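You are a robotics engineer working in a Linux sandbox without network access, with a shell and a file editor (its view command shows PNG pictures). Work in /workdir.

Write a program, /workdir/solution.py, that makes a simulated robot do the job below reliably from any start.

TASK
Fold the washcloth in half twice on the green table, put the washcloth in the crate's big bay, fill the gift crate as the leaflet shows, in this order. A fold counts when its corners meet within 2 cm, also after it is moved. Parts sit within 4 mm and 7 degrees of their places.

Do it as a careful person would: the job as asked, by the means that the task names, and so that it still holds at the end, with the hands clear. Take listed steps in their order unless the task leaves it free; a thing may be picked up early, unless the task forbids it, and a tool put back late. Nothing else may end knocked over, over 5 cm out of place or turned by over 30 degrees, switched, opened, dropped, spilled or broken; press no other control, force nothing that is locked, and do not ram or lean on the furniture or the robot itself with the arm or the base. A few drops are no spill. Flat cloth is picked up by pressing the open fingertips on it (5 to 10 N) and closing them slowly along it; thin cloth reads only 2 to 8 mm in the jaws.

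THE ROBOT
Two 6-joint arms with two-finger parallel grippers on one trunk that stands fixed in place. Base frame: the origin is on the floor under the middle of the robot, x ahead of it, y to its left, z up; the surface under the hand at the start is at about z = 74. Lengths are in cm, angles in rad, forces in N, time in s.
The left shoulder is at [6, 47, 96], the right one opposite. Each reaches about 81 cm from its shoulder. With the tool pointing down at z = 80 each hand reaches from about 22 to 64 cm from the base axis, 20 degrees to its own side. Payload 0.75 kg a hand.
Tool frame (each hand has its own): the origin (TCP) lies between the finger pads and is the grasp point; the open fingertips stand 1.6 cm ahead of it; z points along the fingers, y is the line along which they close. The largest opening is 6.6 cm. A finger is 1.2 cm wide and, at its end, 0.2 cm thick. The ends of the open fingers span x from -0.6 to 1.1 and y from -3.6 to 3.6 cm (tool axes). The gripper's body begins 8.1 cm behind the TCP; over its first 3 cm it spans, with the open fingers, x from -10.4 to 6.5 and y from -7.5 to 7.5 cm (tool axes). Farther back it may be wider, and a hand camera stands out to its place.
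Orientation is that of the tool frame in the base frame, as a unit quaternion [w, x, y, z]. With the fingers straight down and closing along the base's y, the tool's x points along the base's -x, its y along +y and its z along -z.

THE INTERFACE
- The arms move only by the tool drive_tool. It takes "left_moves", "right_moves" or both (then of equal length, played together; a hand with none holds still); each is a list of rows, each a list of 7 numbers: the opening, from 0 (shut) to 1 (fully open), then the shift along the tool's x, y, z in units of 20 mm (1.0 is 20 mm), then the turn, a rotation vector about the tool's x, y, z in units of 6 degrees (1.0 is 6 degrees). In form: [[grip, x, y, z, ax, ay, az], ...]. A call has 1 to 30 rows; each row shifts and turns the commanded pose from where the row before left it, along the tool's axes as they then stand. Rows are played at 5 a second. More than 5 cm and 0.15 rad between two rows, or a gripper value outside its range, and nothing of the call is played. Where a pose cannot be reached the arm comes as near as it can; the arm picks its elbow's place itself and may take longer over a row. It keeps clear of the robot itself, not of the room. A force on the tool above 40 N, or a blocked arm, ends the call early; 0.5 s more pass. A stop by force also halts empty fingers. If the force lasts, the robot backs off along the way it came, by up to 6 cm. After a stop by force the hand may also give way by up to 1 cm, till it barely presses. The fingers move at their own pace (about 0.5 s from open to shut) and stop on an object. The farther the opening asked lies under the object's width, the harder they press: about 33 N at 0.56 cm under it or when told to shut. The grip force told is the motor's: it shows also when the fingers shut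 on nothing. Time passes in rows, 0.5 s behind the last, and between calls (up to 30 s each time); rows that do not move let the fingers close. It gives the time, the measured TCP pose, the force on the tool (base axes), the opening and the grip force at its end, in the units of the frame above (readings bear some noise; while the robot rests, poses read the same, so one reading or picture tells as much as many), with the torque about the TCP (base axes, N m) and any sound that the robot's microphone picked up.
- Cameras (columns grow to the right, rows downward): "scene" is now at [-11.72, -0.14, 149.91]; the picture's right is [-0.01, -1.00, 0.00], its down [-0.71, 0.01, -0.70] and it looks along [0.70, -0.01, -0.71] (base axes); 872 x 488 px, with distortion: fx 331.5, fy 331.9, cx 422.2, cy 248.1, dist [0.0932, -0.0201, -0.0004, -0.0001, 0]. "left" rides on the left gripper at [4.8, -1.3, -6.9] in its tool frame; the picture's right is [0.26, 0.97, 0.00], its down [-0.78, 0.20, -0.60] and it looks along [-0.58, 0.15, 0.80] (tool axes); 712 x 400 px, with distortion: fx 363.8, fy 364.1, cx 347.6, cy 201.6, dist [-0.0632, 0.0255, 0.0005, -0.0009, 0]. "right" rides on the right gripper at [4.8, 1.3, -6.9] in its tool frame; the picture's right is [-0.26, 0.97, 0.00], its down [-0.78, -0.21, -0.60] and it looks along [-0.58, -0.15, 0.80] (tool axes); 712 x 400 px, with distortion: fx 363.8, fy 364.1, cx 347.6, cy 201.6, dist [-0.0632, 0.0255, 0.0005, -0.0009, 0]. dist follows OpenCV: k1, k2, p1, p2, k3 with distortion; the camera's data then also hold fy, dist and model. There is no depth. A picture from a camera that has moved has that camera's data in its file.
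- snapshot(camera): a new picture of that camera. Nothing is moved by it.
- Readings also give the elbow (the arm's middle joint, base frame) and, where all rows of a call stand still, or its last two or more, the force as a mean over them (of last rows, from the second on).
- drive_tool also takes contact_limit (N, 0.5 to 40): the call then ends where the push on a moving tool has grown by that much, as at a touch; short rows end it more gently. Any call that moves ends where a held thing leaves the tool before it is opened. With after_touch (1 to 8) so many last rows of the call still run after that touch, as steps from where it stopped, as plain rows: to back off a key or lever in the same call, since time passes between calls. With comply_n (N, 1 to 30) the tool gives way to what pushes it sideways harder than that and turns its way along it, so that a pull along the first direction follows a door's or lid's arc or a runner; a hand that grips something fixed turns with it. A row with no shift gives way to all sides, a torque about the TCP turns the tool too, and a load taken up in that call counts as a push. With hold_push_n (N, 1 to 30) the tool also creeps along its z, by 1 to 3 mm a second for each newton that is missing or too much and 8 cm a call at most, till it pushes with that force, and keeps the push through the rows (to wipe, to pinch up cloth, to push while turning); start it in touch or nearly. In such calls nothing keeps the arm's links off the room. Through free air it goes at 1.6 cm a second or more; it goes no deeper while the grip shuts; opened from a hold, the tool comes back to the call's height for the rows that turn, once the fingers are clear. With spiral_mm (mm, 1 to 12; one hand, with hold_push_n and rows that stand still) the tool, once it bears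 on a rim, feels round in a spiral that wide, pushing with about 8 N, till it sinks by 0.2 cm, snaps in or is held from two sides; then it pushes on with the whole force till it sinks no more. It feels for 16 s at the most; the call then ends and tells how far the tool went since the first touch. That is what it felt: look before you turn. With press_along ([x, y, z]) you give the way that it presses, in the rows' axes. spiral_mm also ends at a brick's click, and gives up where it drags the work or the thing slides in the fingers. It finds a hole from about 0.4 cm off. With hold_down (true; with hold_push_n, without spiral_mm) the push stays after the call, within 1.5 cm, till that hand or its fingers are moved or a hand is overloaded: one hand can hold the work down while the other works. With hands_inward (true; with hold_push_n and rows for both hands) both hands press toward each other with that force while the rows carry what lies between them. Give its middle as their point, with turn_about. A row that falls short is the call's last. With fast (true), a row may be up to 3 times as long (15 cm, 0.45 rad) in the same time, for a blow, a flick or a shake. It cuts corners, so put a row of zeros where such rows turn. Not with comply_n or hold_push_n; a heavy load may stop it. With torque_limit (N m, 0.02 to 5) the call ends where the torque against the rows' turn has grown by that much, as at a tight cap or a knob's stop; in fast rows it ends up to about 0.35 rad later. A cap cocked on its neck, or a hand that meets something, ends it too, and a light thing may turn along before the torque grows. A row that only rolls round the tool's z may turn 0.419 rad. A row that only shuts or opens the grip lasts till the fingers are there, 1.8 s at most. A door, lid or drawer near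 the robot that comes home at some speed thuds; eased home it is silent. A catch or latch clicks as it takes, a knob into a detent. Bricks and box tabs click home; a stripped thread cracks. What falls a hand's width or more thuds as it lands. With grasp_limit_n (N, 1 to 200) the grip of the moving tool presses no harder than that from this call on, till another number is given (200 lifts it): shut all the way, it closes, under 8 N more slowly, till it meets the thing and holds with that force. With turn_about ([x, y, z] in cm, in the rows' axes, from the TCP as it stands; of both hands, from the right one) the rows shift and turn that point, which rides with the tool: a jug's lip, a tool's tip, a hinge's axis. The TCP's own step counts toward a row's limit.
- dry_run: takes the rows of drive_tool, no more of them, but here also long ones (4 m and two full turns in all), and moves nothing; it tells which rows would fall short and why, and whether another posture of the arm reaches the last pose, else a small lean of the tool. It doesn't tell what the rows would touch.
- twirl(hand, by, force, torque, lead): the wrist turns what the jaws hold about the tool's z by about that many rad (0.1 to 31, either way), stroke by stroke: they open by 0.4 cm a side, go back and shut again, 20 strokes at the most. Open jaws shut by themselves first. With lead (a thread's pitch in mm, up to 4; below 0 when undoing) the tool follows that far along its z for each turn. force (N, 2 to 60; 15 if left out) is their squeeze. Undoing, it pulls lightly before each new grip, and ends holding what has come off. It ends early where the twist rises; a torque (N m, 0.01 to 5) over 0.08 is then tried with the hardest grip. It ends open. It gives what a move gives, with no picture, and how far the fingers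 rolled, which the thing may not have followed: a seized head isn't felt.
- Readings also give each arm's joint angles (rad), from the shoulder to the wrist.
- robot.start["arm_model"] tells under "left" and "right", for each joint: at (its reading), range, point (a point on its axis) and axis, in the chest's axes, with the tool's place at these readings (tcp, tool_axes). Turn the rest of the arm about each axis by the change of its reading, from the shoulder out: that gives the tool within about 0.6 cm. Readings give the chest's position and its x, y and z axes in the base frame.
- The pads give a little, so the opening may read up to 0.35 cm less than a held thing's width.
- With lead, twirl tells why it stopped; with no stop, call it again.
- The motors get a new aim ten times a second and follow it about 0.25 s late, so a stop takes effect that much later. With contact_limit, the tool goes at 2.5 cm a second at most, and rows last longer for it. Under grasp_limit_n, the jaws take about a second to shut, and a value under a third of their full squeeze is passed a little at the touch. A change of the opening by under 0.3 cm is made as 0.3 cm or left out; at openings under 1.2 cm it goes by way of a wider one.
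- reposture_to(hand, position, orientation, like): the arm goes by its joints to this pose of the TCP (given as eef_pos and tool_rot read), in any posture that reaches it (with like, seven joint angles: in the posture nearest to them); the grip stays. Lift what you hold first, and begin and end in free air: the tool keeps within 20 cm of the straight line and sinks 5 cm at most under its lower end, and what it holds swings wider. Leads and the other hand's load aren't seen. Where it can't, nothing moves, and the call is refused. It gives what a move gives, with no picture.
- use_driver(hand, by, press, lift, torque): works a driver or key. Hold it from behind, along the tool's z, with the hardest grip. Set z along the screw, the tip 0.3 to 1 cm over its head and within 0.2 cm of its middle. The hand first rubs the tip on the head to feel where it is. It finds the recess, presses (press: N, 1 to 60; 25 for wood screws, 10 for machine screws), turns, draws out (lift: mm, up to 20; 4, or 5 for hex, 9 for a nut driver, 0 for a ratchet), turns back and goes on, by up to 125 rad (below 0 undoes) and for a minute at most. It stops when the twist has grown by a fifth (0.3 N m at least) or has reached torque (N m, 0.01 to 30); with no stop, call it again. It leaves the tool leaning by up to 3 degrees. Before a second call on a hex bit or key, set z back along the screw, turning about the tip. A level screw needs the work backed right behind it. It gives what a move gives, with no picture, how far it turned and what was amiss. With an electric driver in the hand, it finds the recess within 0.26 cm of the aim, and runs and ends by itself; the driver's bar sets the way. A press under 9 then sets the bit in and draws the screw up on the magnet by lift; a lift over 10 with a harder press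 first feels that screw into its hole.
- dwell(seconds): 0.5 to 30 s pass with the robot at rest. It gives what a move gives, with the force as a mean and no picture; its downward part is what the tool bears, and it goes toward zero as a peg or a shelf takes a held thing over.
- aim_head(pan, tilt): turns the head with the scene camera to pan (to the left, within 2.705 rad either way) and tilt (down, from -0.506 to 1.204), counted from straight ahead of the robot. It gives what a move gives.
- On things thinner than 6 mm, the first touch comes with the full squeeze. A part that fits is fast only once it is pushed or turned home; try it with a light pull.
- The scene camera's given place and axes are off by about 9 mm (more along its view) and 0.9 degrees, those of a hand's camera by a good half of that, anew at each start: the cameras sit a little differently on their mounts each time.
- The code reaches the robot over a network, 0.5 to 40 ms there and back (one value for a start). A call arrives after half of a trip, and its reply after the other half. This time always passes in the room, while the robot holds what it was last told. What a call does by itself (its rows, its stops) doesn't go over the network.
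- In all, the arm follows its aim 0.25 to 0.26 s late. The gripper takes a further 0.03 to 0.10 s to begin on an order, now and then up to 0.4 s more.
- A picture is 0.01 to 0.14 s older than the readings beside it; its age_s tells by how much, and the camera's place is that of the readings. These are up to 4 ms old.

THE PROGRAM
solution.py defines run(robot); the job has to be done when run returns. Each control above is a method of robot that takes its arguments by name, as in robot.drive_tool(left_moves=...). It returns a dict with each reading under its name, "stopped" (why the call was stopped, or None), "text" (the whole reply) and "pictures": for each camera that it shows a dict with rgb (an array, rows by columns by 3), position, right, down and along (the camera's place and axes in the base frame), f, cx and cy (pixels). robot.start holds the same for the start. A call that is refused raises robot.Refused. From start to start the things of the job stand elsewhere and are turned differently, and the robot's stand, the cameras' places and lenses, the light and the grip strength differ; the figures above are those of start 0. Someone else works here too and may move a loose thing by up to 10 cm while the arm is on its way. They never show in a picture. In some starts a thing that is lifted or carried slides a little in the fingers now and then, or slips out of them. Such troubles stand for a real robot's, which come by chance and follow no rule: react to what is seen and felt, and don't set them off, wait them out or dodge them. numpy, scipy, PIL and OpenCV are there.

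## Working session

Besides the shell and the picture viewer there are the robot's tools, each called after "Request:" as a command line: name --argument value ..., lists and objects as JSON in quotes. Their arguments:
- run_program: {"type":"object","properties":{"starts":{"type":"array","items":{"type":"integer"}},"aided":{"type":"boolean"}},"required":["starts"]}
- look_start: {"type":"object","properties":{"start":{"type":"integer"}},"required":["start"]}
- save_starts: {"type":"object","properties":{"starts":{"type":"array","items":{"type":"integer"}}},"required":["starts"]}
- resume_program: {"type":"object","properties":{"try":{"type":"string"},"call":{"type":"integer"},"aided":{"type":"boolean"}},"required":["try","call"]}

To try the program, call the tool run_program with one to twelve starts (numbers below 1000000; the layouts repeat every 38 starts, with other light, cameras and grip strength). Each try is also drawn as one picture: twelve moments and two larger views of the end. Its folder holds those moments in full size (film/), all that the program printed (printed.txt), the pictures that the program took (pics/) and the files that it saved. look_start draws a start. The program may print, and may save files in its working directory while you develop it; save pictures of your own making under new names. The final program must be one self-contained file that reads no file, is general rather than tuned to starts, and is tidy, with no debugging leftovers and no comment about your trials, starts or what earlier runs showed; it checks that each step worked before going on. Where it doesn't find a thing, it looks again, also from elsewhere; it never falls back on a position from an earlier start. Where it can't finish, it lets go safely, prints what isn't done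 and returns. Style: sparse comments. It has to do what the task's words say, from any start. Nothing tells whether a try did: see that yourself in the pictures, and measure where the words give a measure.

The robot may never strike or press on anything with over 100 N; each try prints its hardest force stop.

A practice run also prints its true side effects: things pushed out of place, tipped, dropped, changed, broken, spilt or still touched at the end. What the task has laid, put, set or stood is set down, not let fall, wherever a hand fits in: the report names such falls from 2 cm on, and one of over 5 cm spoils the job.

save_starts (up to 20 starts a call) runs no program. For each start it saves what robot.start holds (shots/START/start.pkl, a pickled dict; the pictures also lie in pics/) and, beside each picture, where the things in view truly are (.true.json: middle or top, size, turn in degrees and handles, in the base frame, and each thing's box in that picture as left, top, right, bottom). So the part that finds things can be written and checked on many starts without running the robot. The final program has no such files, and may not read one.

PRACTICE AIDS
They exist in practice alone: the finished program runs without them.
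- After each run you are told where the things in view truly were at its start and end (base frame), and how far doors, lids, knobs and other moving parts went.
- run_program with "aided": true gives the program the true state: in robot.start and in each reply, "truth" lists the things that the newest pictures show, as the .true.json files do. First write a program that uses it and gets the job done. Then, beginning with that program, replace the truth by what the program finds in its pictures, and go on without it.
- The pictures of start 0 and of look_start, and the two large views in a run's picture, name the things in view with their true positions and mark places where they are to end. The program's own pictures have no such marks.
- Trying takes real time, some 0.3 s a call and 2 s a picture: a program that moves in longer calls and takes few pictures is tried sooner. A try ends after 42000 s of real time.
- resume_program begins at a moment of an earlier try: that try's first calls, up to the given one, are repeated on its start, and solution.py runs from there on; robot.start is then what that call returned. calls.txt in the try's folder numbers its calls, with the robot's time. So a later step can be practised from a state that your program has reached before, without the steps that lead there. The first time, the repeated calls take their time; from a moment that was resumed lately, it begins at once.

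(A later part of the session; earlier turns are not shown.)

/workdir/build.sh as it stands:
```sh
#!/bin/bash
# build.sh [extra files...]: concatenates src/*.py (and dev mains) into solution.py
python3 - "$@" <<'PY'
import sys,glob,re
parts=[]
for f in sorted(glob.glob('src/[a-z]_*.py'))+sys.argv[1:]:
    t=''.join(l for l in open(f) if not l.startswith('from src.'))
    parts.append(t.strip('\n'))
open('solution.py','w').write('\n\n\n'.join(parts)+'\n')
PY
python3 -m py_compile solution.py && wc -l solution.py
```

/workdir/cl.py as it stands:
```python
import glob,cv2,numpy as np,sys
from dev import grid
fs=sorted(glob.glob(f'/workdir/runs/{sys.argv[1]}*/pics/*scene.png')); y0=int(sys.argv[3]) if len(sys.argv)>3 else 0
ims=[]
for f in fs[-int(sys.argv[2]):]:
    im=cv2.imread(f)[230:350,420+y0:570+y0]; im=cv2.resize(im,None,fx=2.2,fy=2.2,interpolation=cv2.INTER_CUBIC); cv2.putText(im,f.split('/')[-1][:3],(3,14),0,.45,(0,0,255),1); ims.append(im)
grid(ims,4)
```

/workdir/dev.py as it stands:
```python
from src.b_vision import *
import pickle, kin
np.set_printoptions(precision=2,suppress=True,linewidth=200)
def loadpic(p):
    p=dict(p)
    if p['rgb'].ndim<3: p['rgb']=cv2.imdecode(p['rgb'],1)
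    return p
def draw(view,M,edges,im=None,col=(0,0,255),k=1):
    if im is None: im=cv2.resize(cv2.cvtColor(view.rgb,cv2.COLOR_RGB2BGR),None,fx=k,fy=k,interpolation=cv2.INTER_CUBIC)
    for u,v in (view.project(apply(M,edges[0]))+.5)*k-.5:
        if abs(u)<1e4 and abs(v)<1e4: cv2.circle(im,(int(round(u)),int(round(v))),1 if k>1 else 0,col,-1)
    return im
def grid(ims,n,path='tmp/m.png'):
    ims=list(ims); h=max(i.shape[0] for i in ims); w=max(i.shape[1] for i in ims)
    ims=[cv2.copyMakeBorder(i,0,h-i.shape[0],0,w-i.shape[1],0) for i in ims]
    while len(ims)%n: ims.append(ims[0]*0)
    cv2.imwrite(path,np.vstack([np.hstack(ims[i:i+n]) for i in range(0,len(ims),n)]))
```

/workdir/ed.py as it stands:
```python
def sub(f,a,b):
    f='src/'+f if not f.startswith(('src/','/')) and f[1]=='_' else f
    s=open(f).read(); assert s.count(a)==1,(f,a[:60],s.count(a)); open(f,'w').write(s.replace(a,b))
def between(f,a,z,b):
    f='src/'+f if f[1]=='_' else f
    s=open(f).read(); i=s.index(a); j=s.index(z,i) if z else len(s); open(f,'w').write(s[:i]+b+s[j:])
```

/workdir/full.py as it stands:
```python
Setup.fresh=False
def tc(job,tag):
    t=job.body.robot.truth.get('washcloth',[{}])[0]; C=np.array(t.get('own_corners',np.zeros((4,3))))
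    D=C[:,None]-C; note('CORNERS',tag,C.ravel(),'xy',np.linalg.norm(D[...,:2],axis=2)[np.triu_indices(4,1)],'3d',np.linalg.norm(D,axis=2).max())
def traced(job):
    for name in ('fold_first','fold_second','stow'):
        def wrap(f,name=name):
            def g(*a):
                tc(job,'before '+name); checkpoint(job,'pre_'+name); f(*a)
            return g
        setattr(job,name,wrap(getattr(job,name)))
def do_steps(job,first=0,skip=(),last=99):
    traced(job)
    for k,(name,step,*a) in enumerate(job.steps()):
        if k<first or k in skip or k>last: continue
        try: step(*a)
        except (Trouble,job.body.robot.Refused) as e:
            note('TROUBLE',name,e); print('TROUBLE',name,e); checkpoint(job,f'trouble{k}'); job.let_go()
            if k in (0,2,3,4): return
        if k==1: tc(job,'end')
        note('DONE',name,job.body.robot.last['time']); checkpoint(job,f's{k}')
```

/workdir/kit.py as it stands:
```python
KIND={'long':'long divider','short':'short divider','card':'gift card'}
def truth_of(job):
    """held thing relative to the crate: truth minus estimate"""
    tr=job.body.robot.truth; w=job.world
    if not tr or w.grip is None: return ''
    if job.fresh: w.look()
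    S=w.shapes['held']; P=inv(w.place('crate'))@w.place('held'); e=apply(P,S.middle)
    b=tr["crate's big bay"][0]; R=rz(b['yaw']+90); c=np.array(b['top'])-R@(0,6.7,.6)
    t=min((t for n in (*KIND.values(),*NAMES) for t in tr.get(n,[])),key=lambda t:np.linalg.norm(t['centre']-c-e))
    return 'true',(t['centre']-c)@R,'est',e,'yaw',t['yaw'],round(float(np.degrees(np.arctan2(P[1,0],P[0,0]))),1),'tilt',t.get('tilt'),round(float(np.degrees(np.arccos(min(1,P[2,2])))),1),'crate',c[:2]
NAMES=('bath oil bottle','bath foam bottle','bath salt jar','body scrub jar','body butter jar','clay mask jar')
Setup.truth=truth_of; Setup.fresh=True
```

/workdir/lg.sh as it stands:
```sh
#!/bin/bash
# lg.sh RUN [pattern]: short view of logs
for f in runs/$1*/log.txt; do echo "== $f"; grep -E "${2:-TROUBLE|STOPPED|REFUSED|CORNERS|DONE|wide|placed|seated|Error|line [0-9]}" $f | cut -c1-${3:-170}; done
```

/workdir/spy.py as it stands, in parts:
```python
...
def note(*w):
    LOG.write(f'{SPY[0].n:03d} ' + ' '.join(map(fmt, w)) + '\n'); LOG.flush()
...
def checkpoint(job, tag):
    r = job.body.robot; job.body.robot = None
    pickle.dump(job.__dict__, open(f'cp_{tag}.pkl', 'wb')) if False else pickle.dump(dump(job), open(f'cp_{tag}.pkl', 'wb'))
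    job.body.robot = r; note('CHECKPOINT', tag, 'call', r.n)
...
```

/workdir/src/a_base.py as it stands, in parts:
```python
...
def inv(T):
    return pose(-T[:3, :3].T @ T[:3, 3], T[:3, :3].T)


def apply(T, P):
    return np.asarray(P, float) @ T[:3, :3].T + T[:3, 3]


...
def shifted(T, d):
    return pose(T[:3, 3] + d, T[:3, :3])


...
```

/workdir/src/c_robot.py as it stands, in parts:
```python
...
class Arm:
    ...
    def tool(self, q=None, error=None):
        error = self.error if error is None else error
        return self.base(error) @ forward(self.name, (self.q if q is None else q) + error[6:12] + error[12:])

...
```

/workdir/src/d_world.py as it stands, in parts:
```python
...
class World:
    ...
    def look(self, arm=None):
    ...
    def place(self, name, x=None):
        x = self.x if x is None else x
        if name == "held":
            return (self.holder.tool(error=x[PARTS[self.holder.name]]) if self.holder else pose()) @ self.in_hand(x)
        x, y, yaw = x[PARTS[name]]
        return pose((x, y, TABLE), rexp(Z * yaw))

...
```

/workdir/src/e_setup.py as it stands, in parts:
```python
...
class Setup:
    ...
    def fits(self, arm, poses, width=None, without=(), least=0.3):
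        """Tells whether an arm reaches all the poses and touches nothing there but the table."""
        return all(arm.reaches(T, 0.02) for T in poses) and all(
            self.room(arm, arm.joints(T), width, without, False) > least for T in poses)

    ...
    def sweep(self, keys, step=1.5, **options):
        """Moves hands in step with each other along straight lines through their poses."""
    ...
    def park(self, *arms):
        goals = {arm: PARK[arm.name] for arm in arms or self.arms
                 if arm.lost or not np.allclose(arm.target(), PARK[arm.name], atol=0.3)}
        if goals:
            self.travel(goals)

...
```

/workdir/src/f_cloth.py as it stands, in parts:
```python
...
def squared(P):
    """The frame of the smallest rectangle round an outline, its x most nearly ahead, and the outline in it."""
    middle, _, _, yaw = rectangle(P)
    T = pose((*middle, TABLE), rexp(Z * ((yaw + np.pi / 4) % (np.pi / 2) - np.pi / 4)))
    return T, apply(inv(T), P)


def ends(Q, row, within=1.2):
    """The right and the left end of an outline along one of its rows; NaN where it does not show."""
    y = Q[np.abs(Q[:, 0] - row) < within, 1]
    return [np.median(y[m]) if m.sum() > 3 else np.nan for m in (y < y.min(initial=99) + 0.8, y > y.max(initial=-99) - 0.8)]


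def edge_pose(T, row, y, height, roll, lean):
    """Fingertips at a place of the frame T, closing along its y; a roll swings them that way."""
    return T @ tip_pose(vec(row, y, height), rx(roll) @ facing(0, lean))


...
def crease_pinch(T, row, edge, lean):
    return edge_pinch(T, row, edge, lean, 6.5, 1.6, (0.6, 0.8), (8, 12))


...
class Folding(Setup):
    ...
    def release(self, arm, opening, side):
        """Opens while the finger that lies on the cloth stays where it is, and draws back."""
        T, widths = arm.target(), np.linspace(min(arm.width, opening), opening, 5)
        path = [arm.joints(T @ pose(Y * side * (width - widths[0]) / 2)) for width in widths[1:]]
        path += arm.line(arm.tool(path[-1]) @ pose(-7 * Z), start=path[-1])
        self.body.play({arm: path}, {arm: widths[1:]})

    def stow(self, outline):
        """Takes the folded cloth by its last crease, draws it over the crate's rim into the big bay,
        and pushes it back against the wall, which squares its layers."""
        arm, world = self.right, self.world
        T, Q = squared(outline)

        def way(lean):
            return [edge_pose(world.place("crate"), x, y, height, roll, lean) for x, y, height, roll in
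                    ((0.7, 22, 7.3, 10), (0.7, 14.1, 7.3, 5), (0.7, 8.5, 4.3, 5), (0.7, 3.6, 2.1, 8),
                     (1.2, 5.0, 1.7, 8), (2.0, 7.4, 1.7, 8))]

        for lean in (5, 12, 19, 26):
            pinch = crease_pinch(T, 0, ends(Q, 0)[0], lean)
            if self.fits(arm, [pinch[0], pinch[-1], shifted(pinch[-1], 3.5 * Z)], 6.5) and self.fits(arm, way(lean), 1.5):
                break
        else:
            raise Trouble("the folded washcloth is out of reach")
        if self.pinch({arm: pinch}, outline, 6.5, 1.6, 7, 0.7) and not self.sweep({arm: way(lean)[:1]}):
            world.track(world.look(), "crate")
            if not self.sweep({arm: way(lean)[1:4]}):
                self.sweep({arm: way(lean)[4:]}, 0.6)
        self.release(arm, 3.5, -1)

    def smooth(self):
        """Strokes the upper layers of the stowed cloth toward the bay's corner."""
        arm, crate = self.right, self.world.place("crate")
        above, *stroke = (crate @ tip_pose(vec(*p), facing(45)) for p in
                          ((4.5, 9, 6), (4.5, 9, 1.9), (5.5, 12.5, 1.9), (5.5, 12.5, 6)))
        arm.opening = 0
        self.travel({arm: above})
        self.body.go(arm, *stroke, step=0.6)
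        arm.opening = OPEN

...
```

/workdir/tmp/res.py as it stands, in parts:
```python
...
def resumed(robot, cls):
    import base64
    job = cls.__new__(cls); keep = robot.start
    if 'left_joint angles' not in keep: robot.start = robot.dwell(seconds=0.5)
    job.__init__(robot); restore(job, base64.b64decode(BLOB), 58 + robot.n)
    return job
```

View /workdir/tmp/m.png

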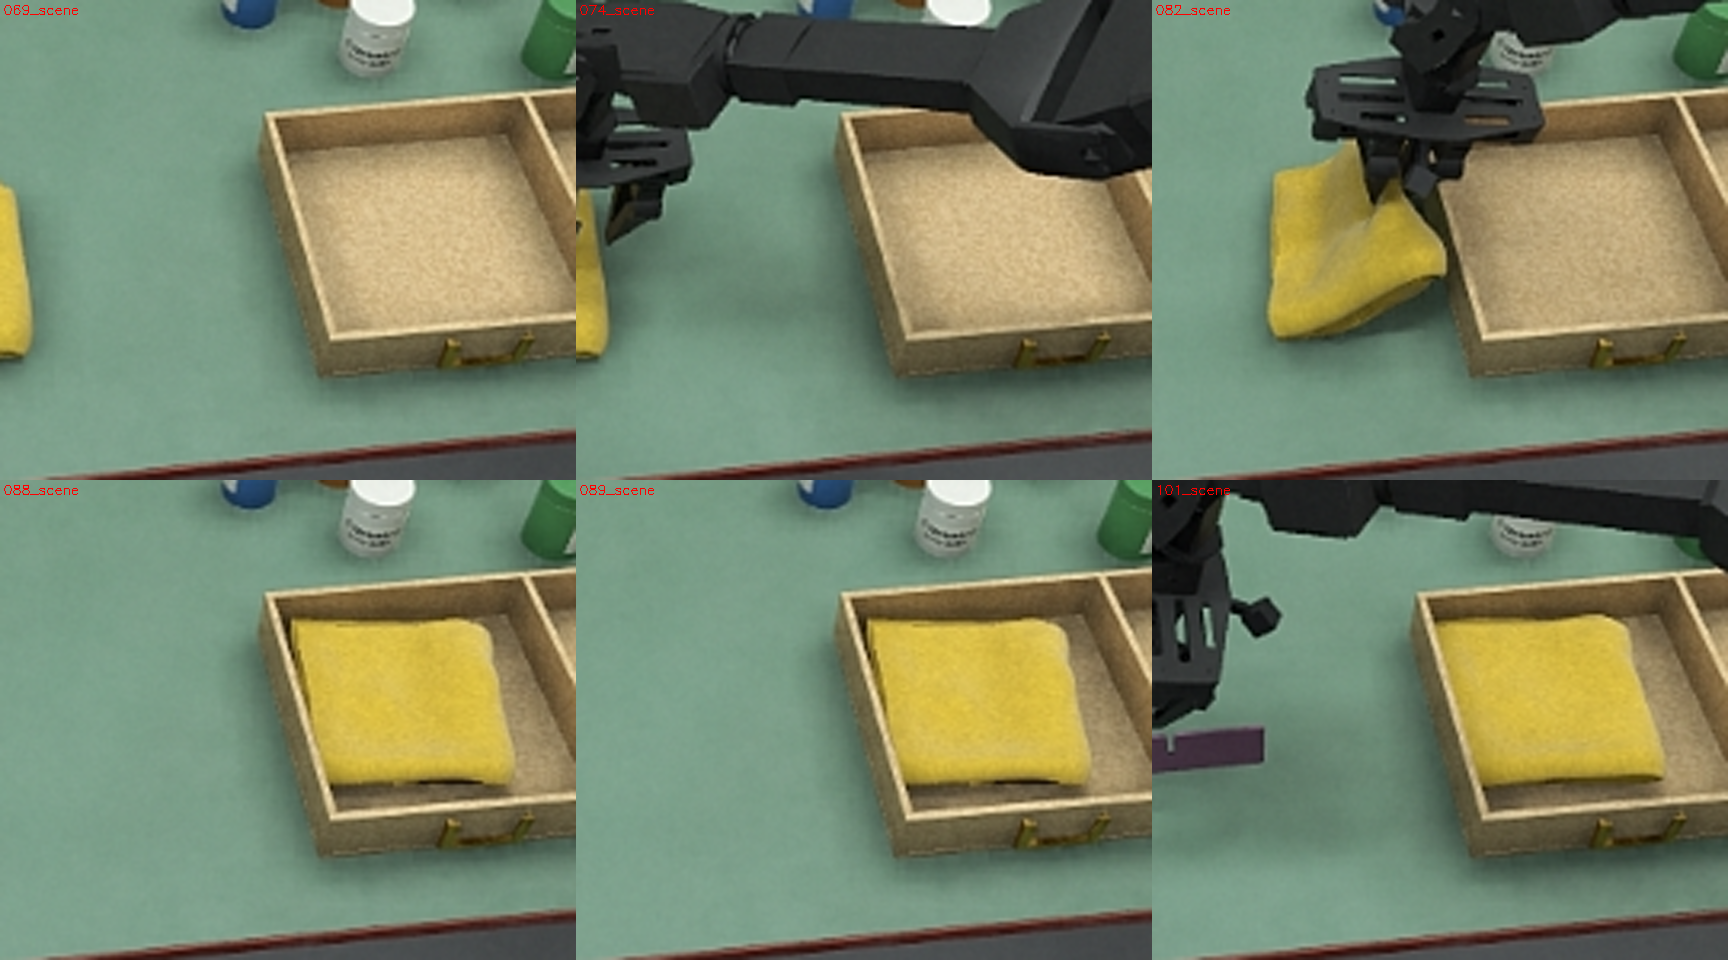

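```bash
cd /workdir && cat > m28.py <<'EOF'
def rel(job,tag):
    job.world.look()
    t=job.body.robot.truth.get('washcloth',[{}])[0]; C=np.array(t.get('own_corners',np.zeros((4,3))))
    C=apply(inv(job.world.place('crate')),C); D=C[:,None]-C
    note('REL',tag,C[0],'top',C[1]-C[0],'3rd',C[2]-C[0],'2nd',C[3]-C[0],'xy',np.linalg.norm(D[...,:2],axis=2).max(),'3d',np.linalg.norm(D,axis=2).max(),'w',job.right.width,'tip',apply(inv(job.world.place('crate'))@job.right.tool(),1.6*Z))
    return C
def stow_exp(self):
    arm, crate = self.right, self.world.place("crate")
    outline=self.outline(1.3)
    T, Q = squared(outline)
    for lean in (5, 12, 19, 26):
        pinch = crease_pinch(T, 0, ends(Q, 0)[0], lean)
        way = [edge_pose(crate, x, y, height, roll, lean) for x, y, height, roll in
               ((0.7, 22, 7.3, 10), (0.7, 14.1, 7.3, 5), (0.7, 8.5, 4.3, 5), (0.7, 3.6, 2.1, 8),
                     (1.2, 5.0, 1.7, 8), (2.0, 7.4, 1.7, 8))]
        if self.fits(arm, [pinch[0], pinch[-1], shifted(pinch[-1], 3.5 * Z)], 6.5) and self.fits(arm, way, 1.5):
            break
    rel(self,'before')
    if self.pinch({arm: pinch}, outline, 6.5, 1.6, 7, 0.7):
        rel(self,'pinched'); checkpoint(self,'pinched')
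        for i,w in enumerate(way):
            self.sweep({arm: [w]}, 1.5 if i<4 else 0.6); rel(self,f'way{i}'); checkpoint(self,f'way{i}')
    self.release(arm, 3.5, -1); rel(self,'released')
    self.park(); rel(self,'parked'); checkpoint(self,'stowed')
    self.smooth(); self.park(); rel(self,'end')
@guarded
def run(robot):
    job=resumed(robot,Job)
    stow_exp(job)
EOF
./res.sh 042 pre_stow; ./build.sh spy.py tmp/res.py kit.py full.py m28.py; cat res.sh; cat spy.py | head -80
```

```text
resume runs/042_start26 call 57
2047 solution.py
#!/bin/bash
# res.sh RUN tag : embeds a checkpoint in tmp/res.py
python3 - $1 $2 <<'PY'
import sys,glob,base64,re
d=sorted(glob.glob('runs/'+sys.argv[1]+'*'))[0]
n=re.findall(r'CHECKPOINT '+sys.argv[2]+r' call (\d+)',open(d+'/log.txt').read())[-1]
b=base64.b64encode(open(f'{d}/cp_{sys.argv[2]}.pkl','rb').read()).decode()
open('tmp/res.py','w').write(f'''BLOB = "{b}"
def resumed(robot, cls):
    import base64
    job = cls.__new__(cls); keep = robot.start
    if 'left_joint angles' not in keep: robot.start = robot.dwell(seconds=0.5)
    job.__init__(robot); restore(job, base64.b64decode(BLOB), {n} + robot.n)
    return job
''')
print('resume',d,'call',n)
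PY
import pickle, time, traceback, os
np.set_printoptions(precision=2, suppress=True, linewidth=220)
LOG = open('log.txt', 'w'); TIMES = open('times.txt', 'w')
def fmt(w):
    if isinstance(w, (float, np.floating)): return f'{w:.2f}'
    if isinstance(w, np.ndarray): return np.array2string(w, precision=2).replace('\n', '')
    if isinstance(w, (list, tuple)): return '(' + ' '.join(map(fmt, w)) + ')'
    return str(w)
class Spy:
    def __init__(s, robot): s.r, s.start, s.Refused, s.n, s.last, s.truth = robot, robot.start, robot.Refused, 0, robot.start, {}; s.keep(robot.start)
    def keep(s, r):
        t = r.get('truth')
        if t:
            new = {}
            for x in (t['things'] if isinstance(t, dict) else t): new.setdefault(x['name'], []).append(x)
            s.truth.update(new)
    def __getattr__(s, name):
        def f(**k):
            s.n += 1; t0 = time.time()
            try: r = getattr(s.r, name)(**k)
            except s.Refused as e:
                note('REFUSED', name, e); raise
            s.keep(r); TIMES.write(f"{s.n} {name} {r.get('time', 0):.1f} {time.time() - t0:.1f} {time.time() % 1e4:.0f}\n"); TIMES.flush()
            if 'time' in r: s.last = r
            if r.get('stopped'): note('STOPPED', name, r['stopped'])
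            return r
        return f
SPY = [None]
def note(*w):
    LOG.write(f'{SPY[0].n:03d} ' + ' '.join(map(fmt, w)) + '\n'); LOG.flush()
Body.note = lambda self, *w: note(*w)
def checkpoint(job, tag):
    r = job.body.robot; job.body.robot = None
    pickle.dump(job.__dict__, open(f'cp_{tag}.pkl', 'wb')) if False else pickle.dump(dump(job), open(f'cp_{tag}.pkl', 'wb'))
    job.body.robot = r; note('CHECKPOINT', tag, 'call', r.n)
def dump(job):
    import copy
    plain = lambda o: {k: v for k, v in o.__dict__.items() if is_plain(v)}
    return dict(job=plain(job), world=plain(job.world), body=plain(job.body), arms=[plain(a) for a in job.arms], holder=job.world.holder and job.world.holder.name, shapes={k:(v.boxes,v.tubes,v.step) for k,v in job.world.shapes.items()})
def is_plain(v):
    if isinstance(v, dict): return all(is_plain(k) and is_plain(x) for k, x in v.items())
    if isinstance(v, (list, tuple, set)): return all(map(is_plain, v))
    return v is None or isinstance(v, (np.ndarray, np.generic, str, int, float, bool))
def restore(job, path, call):
    d = pickle.loads(path); d['body'].pop('robot', None)
    if len(d['world']['x'])==48: d['world']['x']=np.r_[d['world']['x'],np.zeros(6)]; d['world']['cov']=np.pad(d['world']['cov'],(0,6)); d['world']['tones']=d['body'].pop('tones')
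    for k,v in d.get('shapes',{}).items(): job.world.shapes[k]=Shape(*v)
    job.__dict__.update(d['job']); job.world.__dict__.update(d['world']); job.body.__dict__.update(d['body'])
    for a, x in zip(job.arms, d['arms']):
        a.__dict__.update(x); a.error = job.world.x[PARTS[a.name]]
    job.world.holder=getattr(job,d['holder']) if d.get('holder') else None
    job.body.robot.n = call
def guarded(f):
    def run(robot):
        SPY[0] = Spy(robot)
        try: f(SPY[0])
        except Exception:
            LOG.write(traceback.format_exc()); LOG.flush(); print(traceback.format_exc()[-300:])
    return run
```

Request:
resume_program --try "runs/042_start26" --call 57 --aided true

```text
start 26: the program ran to its end; ended at 133 s after 33 calls; force stops 0; side effects: none; picture: runs/044_start26/film.png
truly, at the start (base frame, cm): washcloth middle [44.5, -5.7, 74.4], its own corners [[29.9, 9.4, 74.3], [29.3, -20.0, 74.3], [58.5, -20.5, 74.4], [59.7, 8.5, 74.3]], 100% lying open; green table top [65.5, -13.0, 74.0], turned -90.0 degrees; crate's big bay top [38.3, -33.3, 74.6], turned -90.0 degrees; long divider middle [40.3, 28.5, 76.5], turned -86.0 degrees; short divider middle [35.6, 31.4, 76.5], turned -86.0 degrees; short divider middle [31.1, 31.0, 76.5], turned -86.0 degrees; gift card middle [34.1, 20.8, 77.2], turned -86.0 degrees; bath oil bottle middle [66.7, -34.1, 78.9], turned -150.0 degrees; bath foam bottle middle [65.0, -25.6, 78.9], turned 150.0 degrees; bath salt jar middle [75.6, -42.3, 77.7], turned 21.0 degrees; body scrub jar middle [56.0, -50.1, 77.7], turned -22.0 degrees; body butter jar middle [58.2, -34.7, 77.2], turned -111.0 degrees; clay mask jar middle [66.9, -46.7, 77.2], turned 20.0 degrees; gift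 crate middle [38.0, -40.0, 76.6], turned -90.0 degrees; divider rack middle [35.8, 28.2, 74.7], turned -86.0 degrees
truly, at the end (base frame, cm): washcloth middle [40.2, -30.8, 75.9], its own corners [[46.8, -25.9, 74.9], [46.6, -23.8, 76.4], [47.5, -23.8, 75.8], [47.6, -24.3, 75.7]], 25% lying open; green table top [65.5, -13.0, 74.0], turned -90.0 degrees; crate's big bay top [38.3, -33.3, 74.6], turned -90.0 degrees; long divider middle [40.3, 28.5, 76.5], turned -86.0 degrees; short divider middle [35.6, 31.4, 76.5], turned -86.0 degrees; short divider middle [31.1, 31.0, 76.5], turned -86.0 degrees; gift card middle [34.1, 20.8, 77.2], turned -86.0 degrees; bath oil bottle middle [66.7, -34.1, 78.9], turned -150.0 degrees; bath foam bottle middle [65.0, -25.6, 78.9], turned 150.0 degrees; bath salt jar middle [75.6, -42.3, 77.7], turned 21.0 degrees; body scrub jar middle [56.0, -50.1, 77.7], turned -22.0 degrees; body butter jar middle [58.2, -34.7, 77.2], turned -111.0 degrees; clay mask jar middle [66.9, -46.7, 77.2], turned 20.0 degrees; gift crate middle [38.0, -40.0, 76.6], turned -90.0 degrees; divider rack middle [35.8, 28.2, 74.7], turned -86.0 degrees
```

```bash
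cd /workdir && ./lg.sh 044 "" 260
```

```text
== runs/044_start26/log.txt
```

```bash
cd /workdir && cat lg.sh; cat runs/044*/log.txt | cut -c1-260
```

```text
#!/bin/bash
# lg.sh RUN [pattern]: short view of logs
for f in runs/$1*/log.txt; do echo "== $f"; grep -E "${2:-TROUBLE|STOPPED|REFUSED|CORNERS|DONE|wide|placed|seated|Error|line [0-9]}" $f | cut -c1-${3:-170}; done
059 REL before [ 6.45 51.08  0.3 ] top [-0.7  0.4  1.7] 3rd [0.4 1.1 1.1] 2nd [0.8 1.1 0.5] xy 1.66 3d 2.04 w 4.96 tip [ -6.3  -10.15  23.62]
067 pinch None (([-0.45  0.4   0.04] 1.20))
069 lifted None (1.16)
070 REL pinched [ 7.15 50.38  0.3 ] top [-0.6  0.6  1.7] 3rd [0.5 1.2 1.1] 2nd [0.8 1.1 0.5] xy 1.49 3d 1.91 w 1.16 tip [ 0.87 42.47  3.62]
070 CHECKPOINT pinched call 70
072 REL way0 [ 8.07 26.68  0.3 ] top [-0.4  1.2  1.4] 3rd [0.7 1.4 0.7] 2nd [1.  0.9 0.1] xy 1.57 3d 1.93 w 1.16 tip [ 0.6  22.17  7.21]
072 CHECKPOINT way0 call 72
074 REL way1 [ 7.68 18.58  0.4 ] top [-0.2  2.7  3.4] 3rd [1.  2.8 1.7] 2nd [1.  1.2 0.4] xy 2.97 3d 4.35 w 1.12 tip [ 0.81 14.22  7.33]
074 CHECKPOINT way1 call 74
076 REL way2 [ 8.28 15.88  1.1 ] top [-0.4 -0.1  3.5] 3rd [1.  0.1 2.8] 2nd [1.1 0.  1.9] xy 1.50 3d 3.52 w 1.12 tip [0.77 8.62 4.43]
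076 CHECKPOINT way2 call 76
078 REL way3 [ 8.08 12.78  0.9 ] top [-0.5  0.1  1.8] 3rd [0.9 0.6 1.2] 2nd [1.1 0.5 0.6] xy 1.65 3d 2.04 w 1.12 tip [0.88 3.91 2.3 ]
078 CHECKPOINT way3 call 78
080 REL way4 [ 8.08 12.78  0.9 ] top [-0.4  0.3  1.7] 3rd [1.  0.7 1.2] 2nd [1.1 0.5 0.6] xy 1.51 3d 1.87 w 1.12 tip [1.36 4.39 1.84]
080 CHECKPOINT way4 call 80
082 REL way5 [ 8.48 13.78  0.9 ] top [-0.3  1.6  1.6] 3rd [0.8 2.  1.1] 2nd [0.9 1.  0.7] xy 2.15 3d 2.42 w 1.12 tip [2.2  6.41 1.8 ]
082 CHECKPOINT way5 call 82
084 REL released [ 8.48 13.88  0.9 ] top [-0.1  1.5  1.7] 3rd [0.8 2.2 1.1] 2nd [0.9 1.1 0.7] xy 2.34 3d 2.59 w 3.44 tip [1.39 5.32 8.31]
086 REL parked [ 8.48 13.88  0.9 ] top [-0.1  1.5  1.7] 3rd [0.8 2.2 1.1] 2nd [0.9 1.1 0.7] xy 2.34 3d 2.59 w 3.44 tip [-6.3  -9.97 23.25]
086 CHECKPOINT stowed call 86
090 REL end [ 8.58 14.08  0.9 ] top [-0.2  2.1  1.5] 3rd [0.7 2.1 0.9] 2nd [0.8 1.6 0.8] xy 2.21 3d 2.59 w 6.56 tip [ -5.95 -10.06  23.61]
```

```bash
cd /workdir && grep -h -E "REL|pinch|lifted|force" runs/038*/log.txt runs/039*/log.txt | cut -c1-200; grep -h -E "CORNERS|pinch|lifted|crease|drawn" runs/03[17]*/log.txt runs/04[23]*/log.txt | cut -c1-220
```

```text
060 REL before [ 8.65 43.14  0.3 ] top [-0.7 -0.1  1.9] 3rd [0.2 0.6 1.2] 2nd [0.5 1.2 0.5] xy 1.77 3d 2.26 w 5.04
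068 pinch None (([-0.54  0.6  -0.03] 1.61))
070 lifted None (1.46)
071 REL pinched [ 9.15 43.04  0.3 ] top [-0.7 -0.   1.8] 3rd [0.3 0.7 1.2] 2nd [0.6 1.2 0.5] xy 1.77 3d 2.20 w 1.46
074 REL way0 [ 8.3  27.64  0.3 ] top [-0.5  0.5  1.6] 3rd [0.4 0.9 1. ] 2nd [0.7 1.2 0.3] xy 1.39 3d 1.90 w 1.46
076 REL way1 [ 8.03 20.54  0.3 ] top [-0.4  1.2  3.1] 3rd [0.4 1.2 1.2] 2nd [0.4 1.3 0. ] xy 1.36 3d 3.35 w 1.48
078 REL way2 [ 8.35 16.24  2.1 ] top [-0.1 -0.8  3. ] 3rd [ 0.8 -0.3  2.7] 2nd [0.9 0.  1.9] xy 1.28 3d 3.11 w 1.46
080 REL way3 [ 7.56 13.74  0.9 ] top [-0.2 -1.1  1.9] 3rd [0.9 0.  1.2] 2nd [0.8 0.6 0.6] xy 1.97 3d 2.36 w 1.46
082 REL released [ 7.56 13.74  0.9 ] top [ 0.11 -1.6   1.9 ] 3rd [ 0.9 -0.1  1.2] 2nd [0.8 0.5 0.6] xy 2.21 3d 2.57 w 3.48
084 REL parked [ 7.56 13.74  0.9 ] top [ 0.11 -1.6   1.9 ] 3rd [ 0.9 -0.1  1.2] 2nd [0.8 0.5 0.6] xy 2.21 3d 2.57 w 3.48
089 REL touch [ 7.56 13.64  0.9 ] top [ 0.01 -1.7   2.  ] 3rd [ 0.9 -0.1  1.2] 2nd [0.8 0.6 0.6] xy 2.44 3d 2.81 w 0.00
089 force [1.3 0.5 3.9] [3.86 8.18 2.16]
091 REL drag1 [ 7.56 13.74  0.9 ] top [ 0.4 -0.9  2.2] 3rd [1.2 0.7 1.1] 2nd [0.9 1.1 0.4] xy 2.06 3d 2.74 w 0.00
091 force [-3.8 -3.3  3.2] [4.38 9.13 2.06]
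093 REL drag2 [ 7.65 14.04  0.9 ] top [ 0.5 -0.2  2.1] 3rd [1.19 1.4  1.  ] 2nd [0.99 1.6  0.4 ] xy 1.89 3d 2.53 w 0.00
093 force [-5.6 -5.4  3.4] [ 4.92 10.39  2.03]
095 REL drag3 [ 7.75 14.34  0.9 ] top [0.6 0.  2. ] 3rd [1.29 1.4  1.2 ] 2nd [1.09 1.6  0.5 ] xy 1.94 3d 2.26 w 0.00
095 force [-5.  -4.2  2.8] [ 5.47 11.77  2.1 ]
097 REL lifted [ 7.75 14.34  0.9 ] top [0.7 0.  1.9] 3rd [1.29 1.4  0.9 ] 2nd [1.09 1.6  0.3 ] xy 1.94 3d 2.30 w 0.00
100 REL end [ 7.75 14.34  0.9 ] top [0.7 0.  1.9] 3rd [1.29 1.4  0.9 ] 2nd [1.09 1.6  0.3 ] xy 1.94 3d 2.30 w 0.00
060 REL before [ 8.65 43.14  0.3 ] top [-0.7 -0.1  1.9] 3rd [0.2 0.6 1.2] 2nd [0.5 1.2 0.5] xy 1.77 3d 2.26 w 5.04
069 pinch None (([-0.47  0.47 -0.07] 1.18))
071 lifted None (1.06)
073 REL way3 [ 8.55 15.14  1.  ] top [-1.59 -2.31  1.7 ] 3rd [ 0.01 -1.5   1.1 ] 2nd [ 0.51 -1.5   0.5 ] xy 2.80 3d 3.28 w 1.08
075 REL back5.0 [ 8.55 15.14  0.9 ] top [-1.29 -1.6   1.8 ] 3rd [ 0.3 -0.9  1.2] 2nd [ 0.7 -0.9  0.6] xy 2.12 3d 2.74 w 1.04
077 REL back6.2 [ 8.55 15.14  0.9 ] top [-0.7 -1.2  1.8] 3rd [ 0.5 -0.6  1.2] 2nd [ 1.  -0.6  0.6] xy 1.80 3d 2.27 w 1.06
079 REL back7.4 [ 8.55 15.44  0.9 ] top [-0.4 -0.4  1.8] 3rd [0.7 0.1 1.2] 2nd [ 1.2 -0.3  0.5] xy 1.60 3d 2.06 w 1.06
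081 REL released [ 8.65 15.44  0.9 ] top [-0.4 -0.5  1.8] 3rd [0.6 0.2 1.2] 2nd [ 1.1 -0.2  0.6] xy 1.53 3d 1.94 w 3.46
083 REL parked [ 8.65 15.44  0.9 ] top [-0.4 -0.5  1.8] 3rd [0.6 0.2 1.2] 2nd [ 1.1 -0.2  0.6] xy 1.53 3d 1.94 w 3.46
088 REL touch [ 8.65 15.44  0.9 ] top [-0.4 -0.6  1.9] 3rd [0.6 0.2 1.2] 2nd [ 1.1 -0.2  0.6] xy 1.55 3d 2.03 w 0.00
088 force [-1.3 -0.1  3.3] [4.54 9.18 2.12]
090 REL drag3 [ 8.65 15.54  0.9 ] top [-0.1  0.7  1.9] 3rd [0.6 0.7 1.2] 2nd [1.1 0.7 0.6] xy 1.30 3d 2.03 w 0.00
090 force [-4.3 -4.   2.7] [ 5.71 12.24  2.21]
092 REL lifted [ 8.65 15.54  0.9 ] top [-0.   0.6  1.7] 3rd [0.6 0.7 1.2] 2nd [1.1 0.7 0.5] xy 1.30 3d 1.80 w 0.00
095 REL end [ 8.65 15.54  0.9 ] top [-0.   0.6  1.7] 3rd [0.6 0.7 1.2] 2nd [1.1 0.7 0.5] xy 1.30 3d 1.80 w 0.00
030 pinch None (([-0.51  0.81  0.01] 0.42) ([-0.77 -0.49  0.29] 0.39))
033 lifted None (0.39 0.39)
049 pinch None (([-0.42  0.14  0.1 ] 0.73))
051 lifted None (0.62)
053 drawn [ 0.    2.45  0.    0.    0.   -0.02] 1.20 -15.64 -0.22 15.13
055 crease -0.23 -0.22 0.03 0.37
057 crease 0.06 -0.22 0.28 0.30
059 crease 0.40 -0.22 0.62 0.31
074 pinch None (([-0.84  0.71  0.25] 1.46))
076 lifted None (1.30)
022 CORNERS before fold_first [27.4 20.  74.3 27.2 -9.4 74.3 56.5 -9.3 74.4 57.2 19.6 74.3] xy [29.4  41.3  29.8  29.3  41.73 28.91] 3d 41.73
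031 pinch None (([-0.82  0.63 -0.05] 0.46) ([-0.53 -0.43 -0.13] 0.44))
034 lifted None (0.44 0.44)
040 CORNERS before fold_second [45.6 20.3 74.3 45.2 -9.3 74.4 46.1 -8.1 74.8 46.1 21.6 74.8] xy [29.6  28.4   1.39  1.5  30.91 29.7 ] 3d 30.92
046 pinch None (([-0.89  0.18 -0.1 ] 0.80))
048 lifted None (0.65)
050 drawn [ 0.11  2.5   0.    0.    0.   -0.05] 1.18 -15.68 0.00 15.09
052 crease -0.24 0.00 0.18 0.85
054 crease 0.60 0.00 0.96 0.74
058 CORNERS before stow [46.6 13.1 74.3 45.9 13.  76.2 46.8 13.7 75.5 47.1 14.3 74.8] xy [0.71 0.63 1.3  1.14 1.77 0.67] 3d 2.26
065 pinch None (([-0.46  0.68 -0.06] 1.23))
067 lifted None (1.14)
072 CORNERS end [ 46.3 -14.7  75.   44.6 -17.   76.7  46.2 -16.2  76.1  46.7 -16.1  75.5] xy [2.86 1.5  1.46 1.79 2.28 0.51] 3d 3.33
079 drawn 0.21
106 drawn 0.21
134 drawn 0.21
178 lifted 4.77 (true [27.5 -0.2  9. ] est [27.58 -0.3   9.  ] yaw -20.00 15.40 tilt 1 0.80 crate [ 38.4 -30. ])
198 lifted 4.64 (true [ 16.7 -18.1   9.6] est [ 16.66 -18.08   9.58] yaw 93.00 -0.90 tilt 1 0.90 crate [ 38.4 -30. ])
229 lifted 5.05 (true [ 29.2 -10.4   7.9] est [ 29.29 -10.37   7.92] yaw 106.00 6.70 tilt 1 0.90 crate [ 38.4 -30. ])
246 lifted 5.15 (true [41.5 -9.6  7.7] est [41.58 -9.63  7.67] yaw 4.00 5.80 tilt 1 1.10 crate [ 38.4 -30. ])
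264 lifted 5.05 (true [ 23.9 -10.5   8.1] est [ 24.07 -10.49   8.08] yaw 106.00 7.00 tilt 1 1.00 crate [ 38.4 -30. ])
286 lifted 5.15 (true [23.6 10.1  7.6] est [23.62 10.01  7.61] yaw 94.00 25.90 tilt 1 1.10 crate [ 38.4 -30. ])
308 lifted 5.11 (true [ 29.1 -22.1   7.5] est [ 29.34 -22.13   7.52] yaw 135.00 -5.10 tilt 1 1.10 crate [ 38.4 -30. ])
324 drawn 0.10
022 CORNERS before fold_first [ 29.9   9.4  74.3  29.3 -20.   74.3  58.5 -20.5  74.4  59.7   8.5  74.3] xy [29.41 41.38 29.81 29.2  41.67 29.02] 3d 41.67
031 pinch None (([-0.68  0.79 -0.17] 0.36) ([-0.53 -0.31  0.11] 0.40))
034 lifted None (0.36 0.36)
040 CORNERS before fold_second [ 44.7  11.   74.3  44.7 -18.8  74.4  45.5 -17.5  74.8  45.4  12.1  74.8] xy [29.8  28.51  1.3   1.53 30.91 29.6 ] 3d 30.91
047 pinch None (([-0.63  0.2   0.13] 1.04))
049 lifted None (1.00)
051 drawn [-0.15 -0.12  0.    0.    0.   -0.02] 1.19 -15.37 0.02 15.28
053 crease 0.49 0.02 0.19 -0.57
057 CORNERS before stow [44.7 11.1 74.3 44.  11.5 76.  45.1 12.2 75.4 45.5 12.2 74.8] xy [0.81 1.17 1.36 1.3  1.66 0.4 ] 3d 2.04
064 pinch None (([-0.58  0.31  0.03] 1.20))
066 lifted None (1.12)
076 CORNERS end [ 46.7 -27.4  74.9  46.6 -23.8  76.6  47.5 -23.8  76.3  47.6 -25.1  76. ] xy [3.6  3.69 2.47 0.9  1.64 1.3 ] 3d 3.98
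082 drawn 0.16 (true [ 1.9 68.5  7.3] est [ 1.97 68.59  7.27] yaw -86.00 -86.10 tilt 1 0.50 crate [ 38.3 -40. ])
109 drawn 0.16 (true [-3.  71.4  7.3] est [-2.91 71.45  7.27] yaw -86.00 -86.30 tilt 0 0.40 crate [ 38.3 -40. ])
162 drawn 0.16 (true [-7.4 71.3  7.3] est [-7.29 71.24  7.23] yaw -86.00 -86.00 tilt 0 0.20 crate [ 38.3 -40.1])
194 lifted 4.72 (true [28.3  5.9  9.2] est [28.17  5.81  9.17] yaw -150.00 12.10 tilt 1 0.80 crate [ 38.3 -40.1])
213 lifted 4.56 (true [26.5 14.3  9.1] est [26.24 14.16  9.07] yaw 150.00 20.20 tilt 1 1.10 crate [ 38.3 -40.1])
232 lifted 5.12 (true [37.1 -2.4  7.7] est [37.24 -2.44  7.68] yaw 20.00 3.50 tilt 1 0.90 crate [ 38.3 -40.1])
255 lifted 5.08 (true [17.5 -9.9  8.2] est [17.62 -9.92  8.25] yaw -22.00 -3.30 tilt 0 0.50 crate [ 38.3 -40.1])
278 lifted 5.04 (true [19.8  5.5  7.8] est [19.83  5.44  7.83] yaw -111.00 13.00 tilt 0 0.60 crate [ 38.3 -40.1])
299 lifted 5.12 (true [28.4 -6.6  7.5] est [28.46 -6.64  7.54] yaw 20.00 0.30 tilt 1 0.90 crate [ 38.3 -40.1])
314 drawn 0.08 (true [-4.3 61.1  7.8] est [-4.26 61.03  7.84] yaw -86.00 -86.40 tilt 0 0.50 crate [ 38.3 -40.1])
022 CORNERS before fold_first [ 37.   18.6  74.3  37.8 -10.8  74.3  67.   -9.8  74.4  66.8  19.2  74.3] xy [29.41 41.31 29.81 29.22 41.73 29.  ] 3d 41.73
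031 pinch None (([-0.46  0.95  0.08] 0.58) ([-1.25 -0.68  0.26] 0.41))
034 lifted None (0.52 0.41)
040 CORNERS before fold_second [45.4 21.  74.3 44.8 -8.6 74.4 45.5 -7.5 74.9 46.  22.1 74.8] xy [29.61 28.5   1.25  1.3  30.72 29.6 ] 3d 30.73
049 pinch None (([-0.82  0.36  0.01] 0.70))
051 lifted None (0.64)
053 drawn [ 0.17  2.54  0.    0.    0.   -0.03] 1.20 -15.37 -0.01 15.25
055 crease -0.20 -0.01 0.01 0.42
059 CORNERS before stow [46.1 13.2 74.3 45.7 12.7 76.2 46.3 13.8 75.5 46.8 14.3 74.8] xy [0.64 0.63 1.3  1.25 1.94 0.71] 3d 2.39
066 pinch None (([-0.55  0.43  0.05] 1.48))
068 lifted None (1.30)
078 CORNERS end [ 44.9 -14.6  74.9  44.7 -13.7  76.9  45.  -13.8  76.   45.3 -13.8  75.2] xy [0.92 0.81 0.89 0.32 0.61 0.3 ] 3d 2.20
084 drawn 0.20 (true [-1.5 66.   7.2] est [-1.49 66.13  7.2 ] yaw -105.00 -105.00 tilt 0 0.40 crate [ 38.3 -30. ])
107 drawn 0.20 (true [-5.  70.2  7.4] est [-4.92 70.27  7.4 ] yaw -105.00 -105.30 tilt 1 0.50 crate [ 38.3 -30. ])
136 drawn 0.20 (true [-9.7 71.4  7.4] est [-9.53 71.54  7.39] yaw -105.00 -104.90 tilt 1 0.70 crate [ 38.3 -30. ])
169 lifted 4.76 (true [ 34.8 -19.4   9.2] est [ 34.84 -19.37   9.18] yaw 125.00 -2.40 tilt 1 0.90 crate [ 38.3 -30. ])
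188 lifted 4.61 (true [23.  11.8  9.1] est [22.92 11.81  9.11] yaw -129.00 27.40 tilt 1 0.60 crate [ 38.3 -30. ])
206 lifted 5.10 (true [27.7 -9.8  8. ] est [27.63 -9.84  8.04] yaw -68.00 6.20 tilt 1 1.20 crate [ 38.3 -30. ])
227 lifted 5.08 (true [16.7 -9.1  8.3] est [16.74 -9.11  8.3 ] yaw -111.00 9.00 tilt 1 0.80 crate [ 38.3 -30. ])
250 lifted 5.13 (true [16.9  2.8  7.6] est [16.9   2.81  7.64] yaw -135.00 22.40 tilt 1 1.00 crate [ 38.3 -30. ])
272 lifted 5.13 (true [26.7 -0.6  7.5] est [26.89 -0.49  7.53] yaw -25.00 15.50 tilt 1 0.90 crate [ 38.3 -30. ])
291 drawn 0.09 (true [-9.9 60.7  8. ] est [-9.84 60.77  8.01] yaw -105.00 -105.10 tilt 1 0.20 crate [ 38.3 -30. ])
```

```bash
cd /workdir && python3 cl.py 044 12 -20
```

```text
(no output)
```

View /workdir/tmp/m.png

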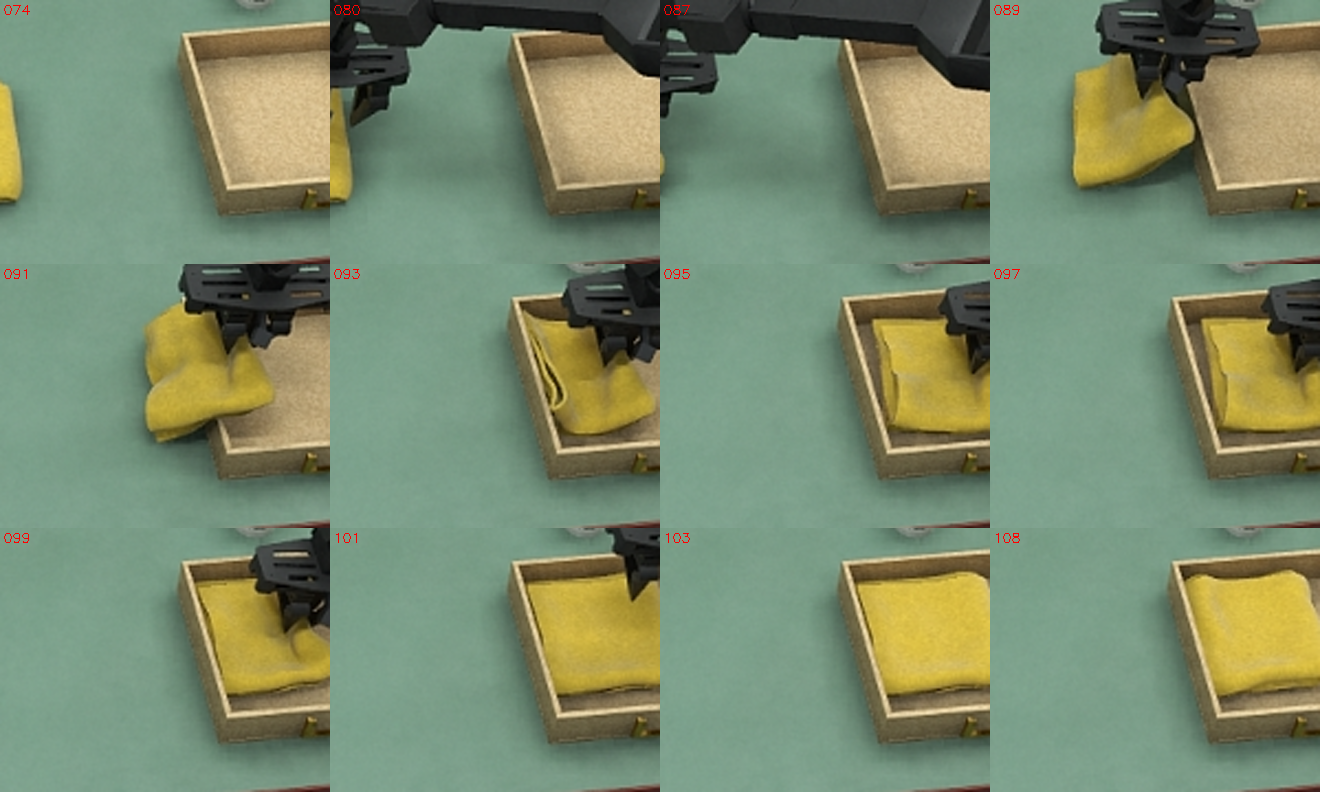

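```bash
cd /workdir
python3 - <<'EOF'
from ed import *
f='src/f_cloth.py'
sub(f,'''        """Takes the folded cloth by its last crease, draws it over the crate's rim into the big bay,
        and pushes it back against the wall, which squares its layers."""''','''        """Takes the folded cloth by its last crease and draws it over the crate's rim into the big bay,
        just so far that its loose edges slide down the wall, which squares them."""''')
sub(f,'''            return [edge_pose(world.place("crate"), x, y, height, roll, lean) for x, y, height, roll in
                    ((0.7, 22, 7.3, 10), (0.7, 14.1, 7.3, 5), (0.7, 8.5, 4.3, 5), (0.7, 3.6, 2.1, 8),
                     (1.2, 5.0, 1.7, 8), (2.0, 7.4, 1.7, 8))]''','''            return [edge_pose(world.place("crate"), 1.3, y, height, roll, lean) for y, height, roll in
                    ((22, 7.3, 10), (14.1, 7.3, 5), (8.5, 4.3, 5), (5.8, 1.9, 8))]''')
sub(f,'''            if not self.sweep({arm: way(lean)[1:4]}):
                self.sweep({arm: way(lean)[4:]}, 0.6)
''','''            self.sweep({arm: way(lean)[1:]})
''')
sub(f,'''((4.5, 9, 6), (4.5, 9, 1.9), (5.5, 12.5, 1.9), (5.5, 12.5, 6))''','''((4, 9.5, 6), (4, 9.5, 1.9), (6, 12.5, 1.9), (6, 12.5, 6))''')
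EOF
cat > m29.py <<'EOF'
def rel(job,tag):
    job.world.look()
    t=job.body.robot.truth.get('washcloth',[{}])[0]; C=np.array(t.get('own_corners',np.zeros((4,3))))
    C=apply(inv(job.world.place('crate')),C); D=C[:,None]-C
    note('REL',tag,C[0],'top',C[1]-C[0],'3rd',C[2]-C[0],'2nd',C[3]-C[0],'xy',np.linalg.norm(D[...,:2],axis=2).max(),'3d',np.linalg.norm(D,axis=2).max(),'w',job.right.width,'tip',apply(inv(job.world.place('crate'))@job.right.tool(),1.6*Z))
    return C
@guarded
def run(robot):
    job=resumed(robot,Job)
    rl=job.release
    def release(*a):
        rel(job,'lowered'); rl(*a); rel(job,'released')
    job.release=release
    job.stow(job.outline(1.3))
    job.smooth(); rel(job,'stroked'); job.world.look(job.right)
EOF
./build.sh spy.py tmp/res.py kit.py full.py m29.py
```

```text
2031 solution.py
```

Request:
resume_program --try "runs/042_start26" --call 57 --aided true

```text
start 26: the program ran to its end; ended at 124 s after 21 calls; force stops 0; side effects: none; picture: runs/045_start26/film.png
truly, at the start (base frame, cm): washcloth middle [44.5, -5.7, 74.4], its own corners [[29.9, 9.4, 74.3], [29.3, -20.0, 74.3], [58.5, -20.5, 74.4], [59.7, 8.5, 74.3]], 100% lying open; green table top [65.5, -13.0, 74.0], turned -90.0 degrees; crate's big bay top [38.3, -33.3, 74.6], turned -90.0 degrees; long divider middle [40.3, 28.5, 76.5], turned -86.0 degrees; short divider middle [35.6, 31.4, 76.5], turned -86.0 degrees; short divider middle [31.1, 31.0, 76.5], turned -86.0 degrees; gift card middle [34.1, 20.8, 77.2], turned -86.0 degrees; bath oil bottle middle [66.7, -34.1, 78.9], turned -150.0 degrees; bath foam bottle middle [65.0, -25.6, 78.9], turned 150.0 degrees; bath salt jar middle [75.6, -42.3, 77.7], turned 21.0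 degrees; body scrub jar middle [56.0, -50.1, 77.7], turned -22.0 degrees; body butter jar middle [58.2, -34.7, 77.2], turned -111.0 degrees; clay mask jar middle [66.9, -46.7, 77.2], turned 20.0 degrees; gift crate middle [38.0, -40.0, 76.6], turned -90.0 degrees; divider rack middle [35.8, 28.2, 74.7], turned -86.0 degrees
truly, at the end (base frame, cm): washcloth middle [40.1, -30.8, 76.0], its own corners [[47.1, -25.4, 74.9], [47.4, -24.5, 76.9], [47.6, -24.2, 76.3], [47.6, -24.3, 75.7]], 24% lying open; green table top [65.5, -13.0, 74.0], turned -90.0 degrees; crate's big bay top [38.3, -33.3, 74.6], turned -90.0 degrees; long divider middle [40.3, 28.5, 76.5], turned -86.0 degrees; short divider middle [35.6, 31.4, 76.5], turned -86.0 degrees; short divider middle [31.1, 31.0, 76.5], turned -86.0 degrees; gift card middle [34.1, 20.8, 77.2], turned -86.0 degrees; bath oil bottle middle [66.7, -34.1, 78.9], turned -150.0 degrees; bath foam bottle middle [65.0, -25.6, 78.9], turned 150.0 degrees; bath salt jar middle [75.6, -42.3, 77.7], turned 21.0 degrees; body scrub jar middle [56.0, -50.1, 77.7], turned -22.0 degrees; body butter jar middle [58.2, -34.7, 77.2], turned -111.0 degrees; clay mask jar middle [66.9, -46.7, 77.2], turned 20.0 degrees; gift crate middle [38.0, -40.0, 76.6], turned -90.0 degrees; divider rack middle [35.8, 28.2, 74.7], turned -86.0 degrees; gift leaflet middle [83.3, -4.3, 87.3], turned -95.0 degrees
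```

```bash
cd /workdir && cat runs/045*/log.txt | cut -c1-220; python3 cl.py 045 4 -20
```

```text
066 pinch None (([-0.5   0.45  0.04] 1.28))
068 lifted None (1.24)
070 observe crate None 1.00 0.06 [-0.   -0.02  0.   -0.   -0.   -0.  ]
072 REL lowered [ 8.88 14.78  0.9 ] top [-0.8  0.3  1.8] 3rd [0.5 0.8 1.5] 2nd [0.5 0.8 0.9] xy 1.39 3d 1.99 w 1.20 tip [1.61 6.02 2.22]
074 REL released [ 8.88 14.58  0.9 ] top [-0.7 -0.2  1.8] 3rd [0.5 0.9 1.4] 2nd [0.5 0.8 0.8] xy 1.63 3d 1.94 w 3.48 tip [0.72 3.62 8.6 ]
077 REL stroked [ 8.88 14.58  0.9 ] top [0.3 0.9 2. ] 3rd [0.5 1.2 1.4] 2nd [0.5 1.1 0.8] xy 1.30 3d 2.21 w 0.00 tip [ 5.97 12.37  5.88]
```

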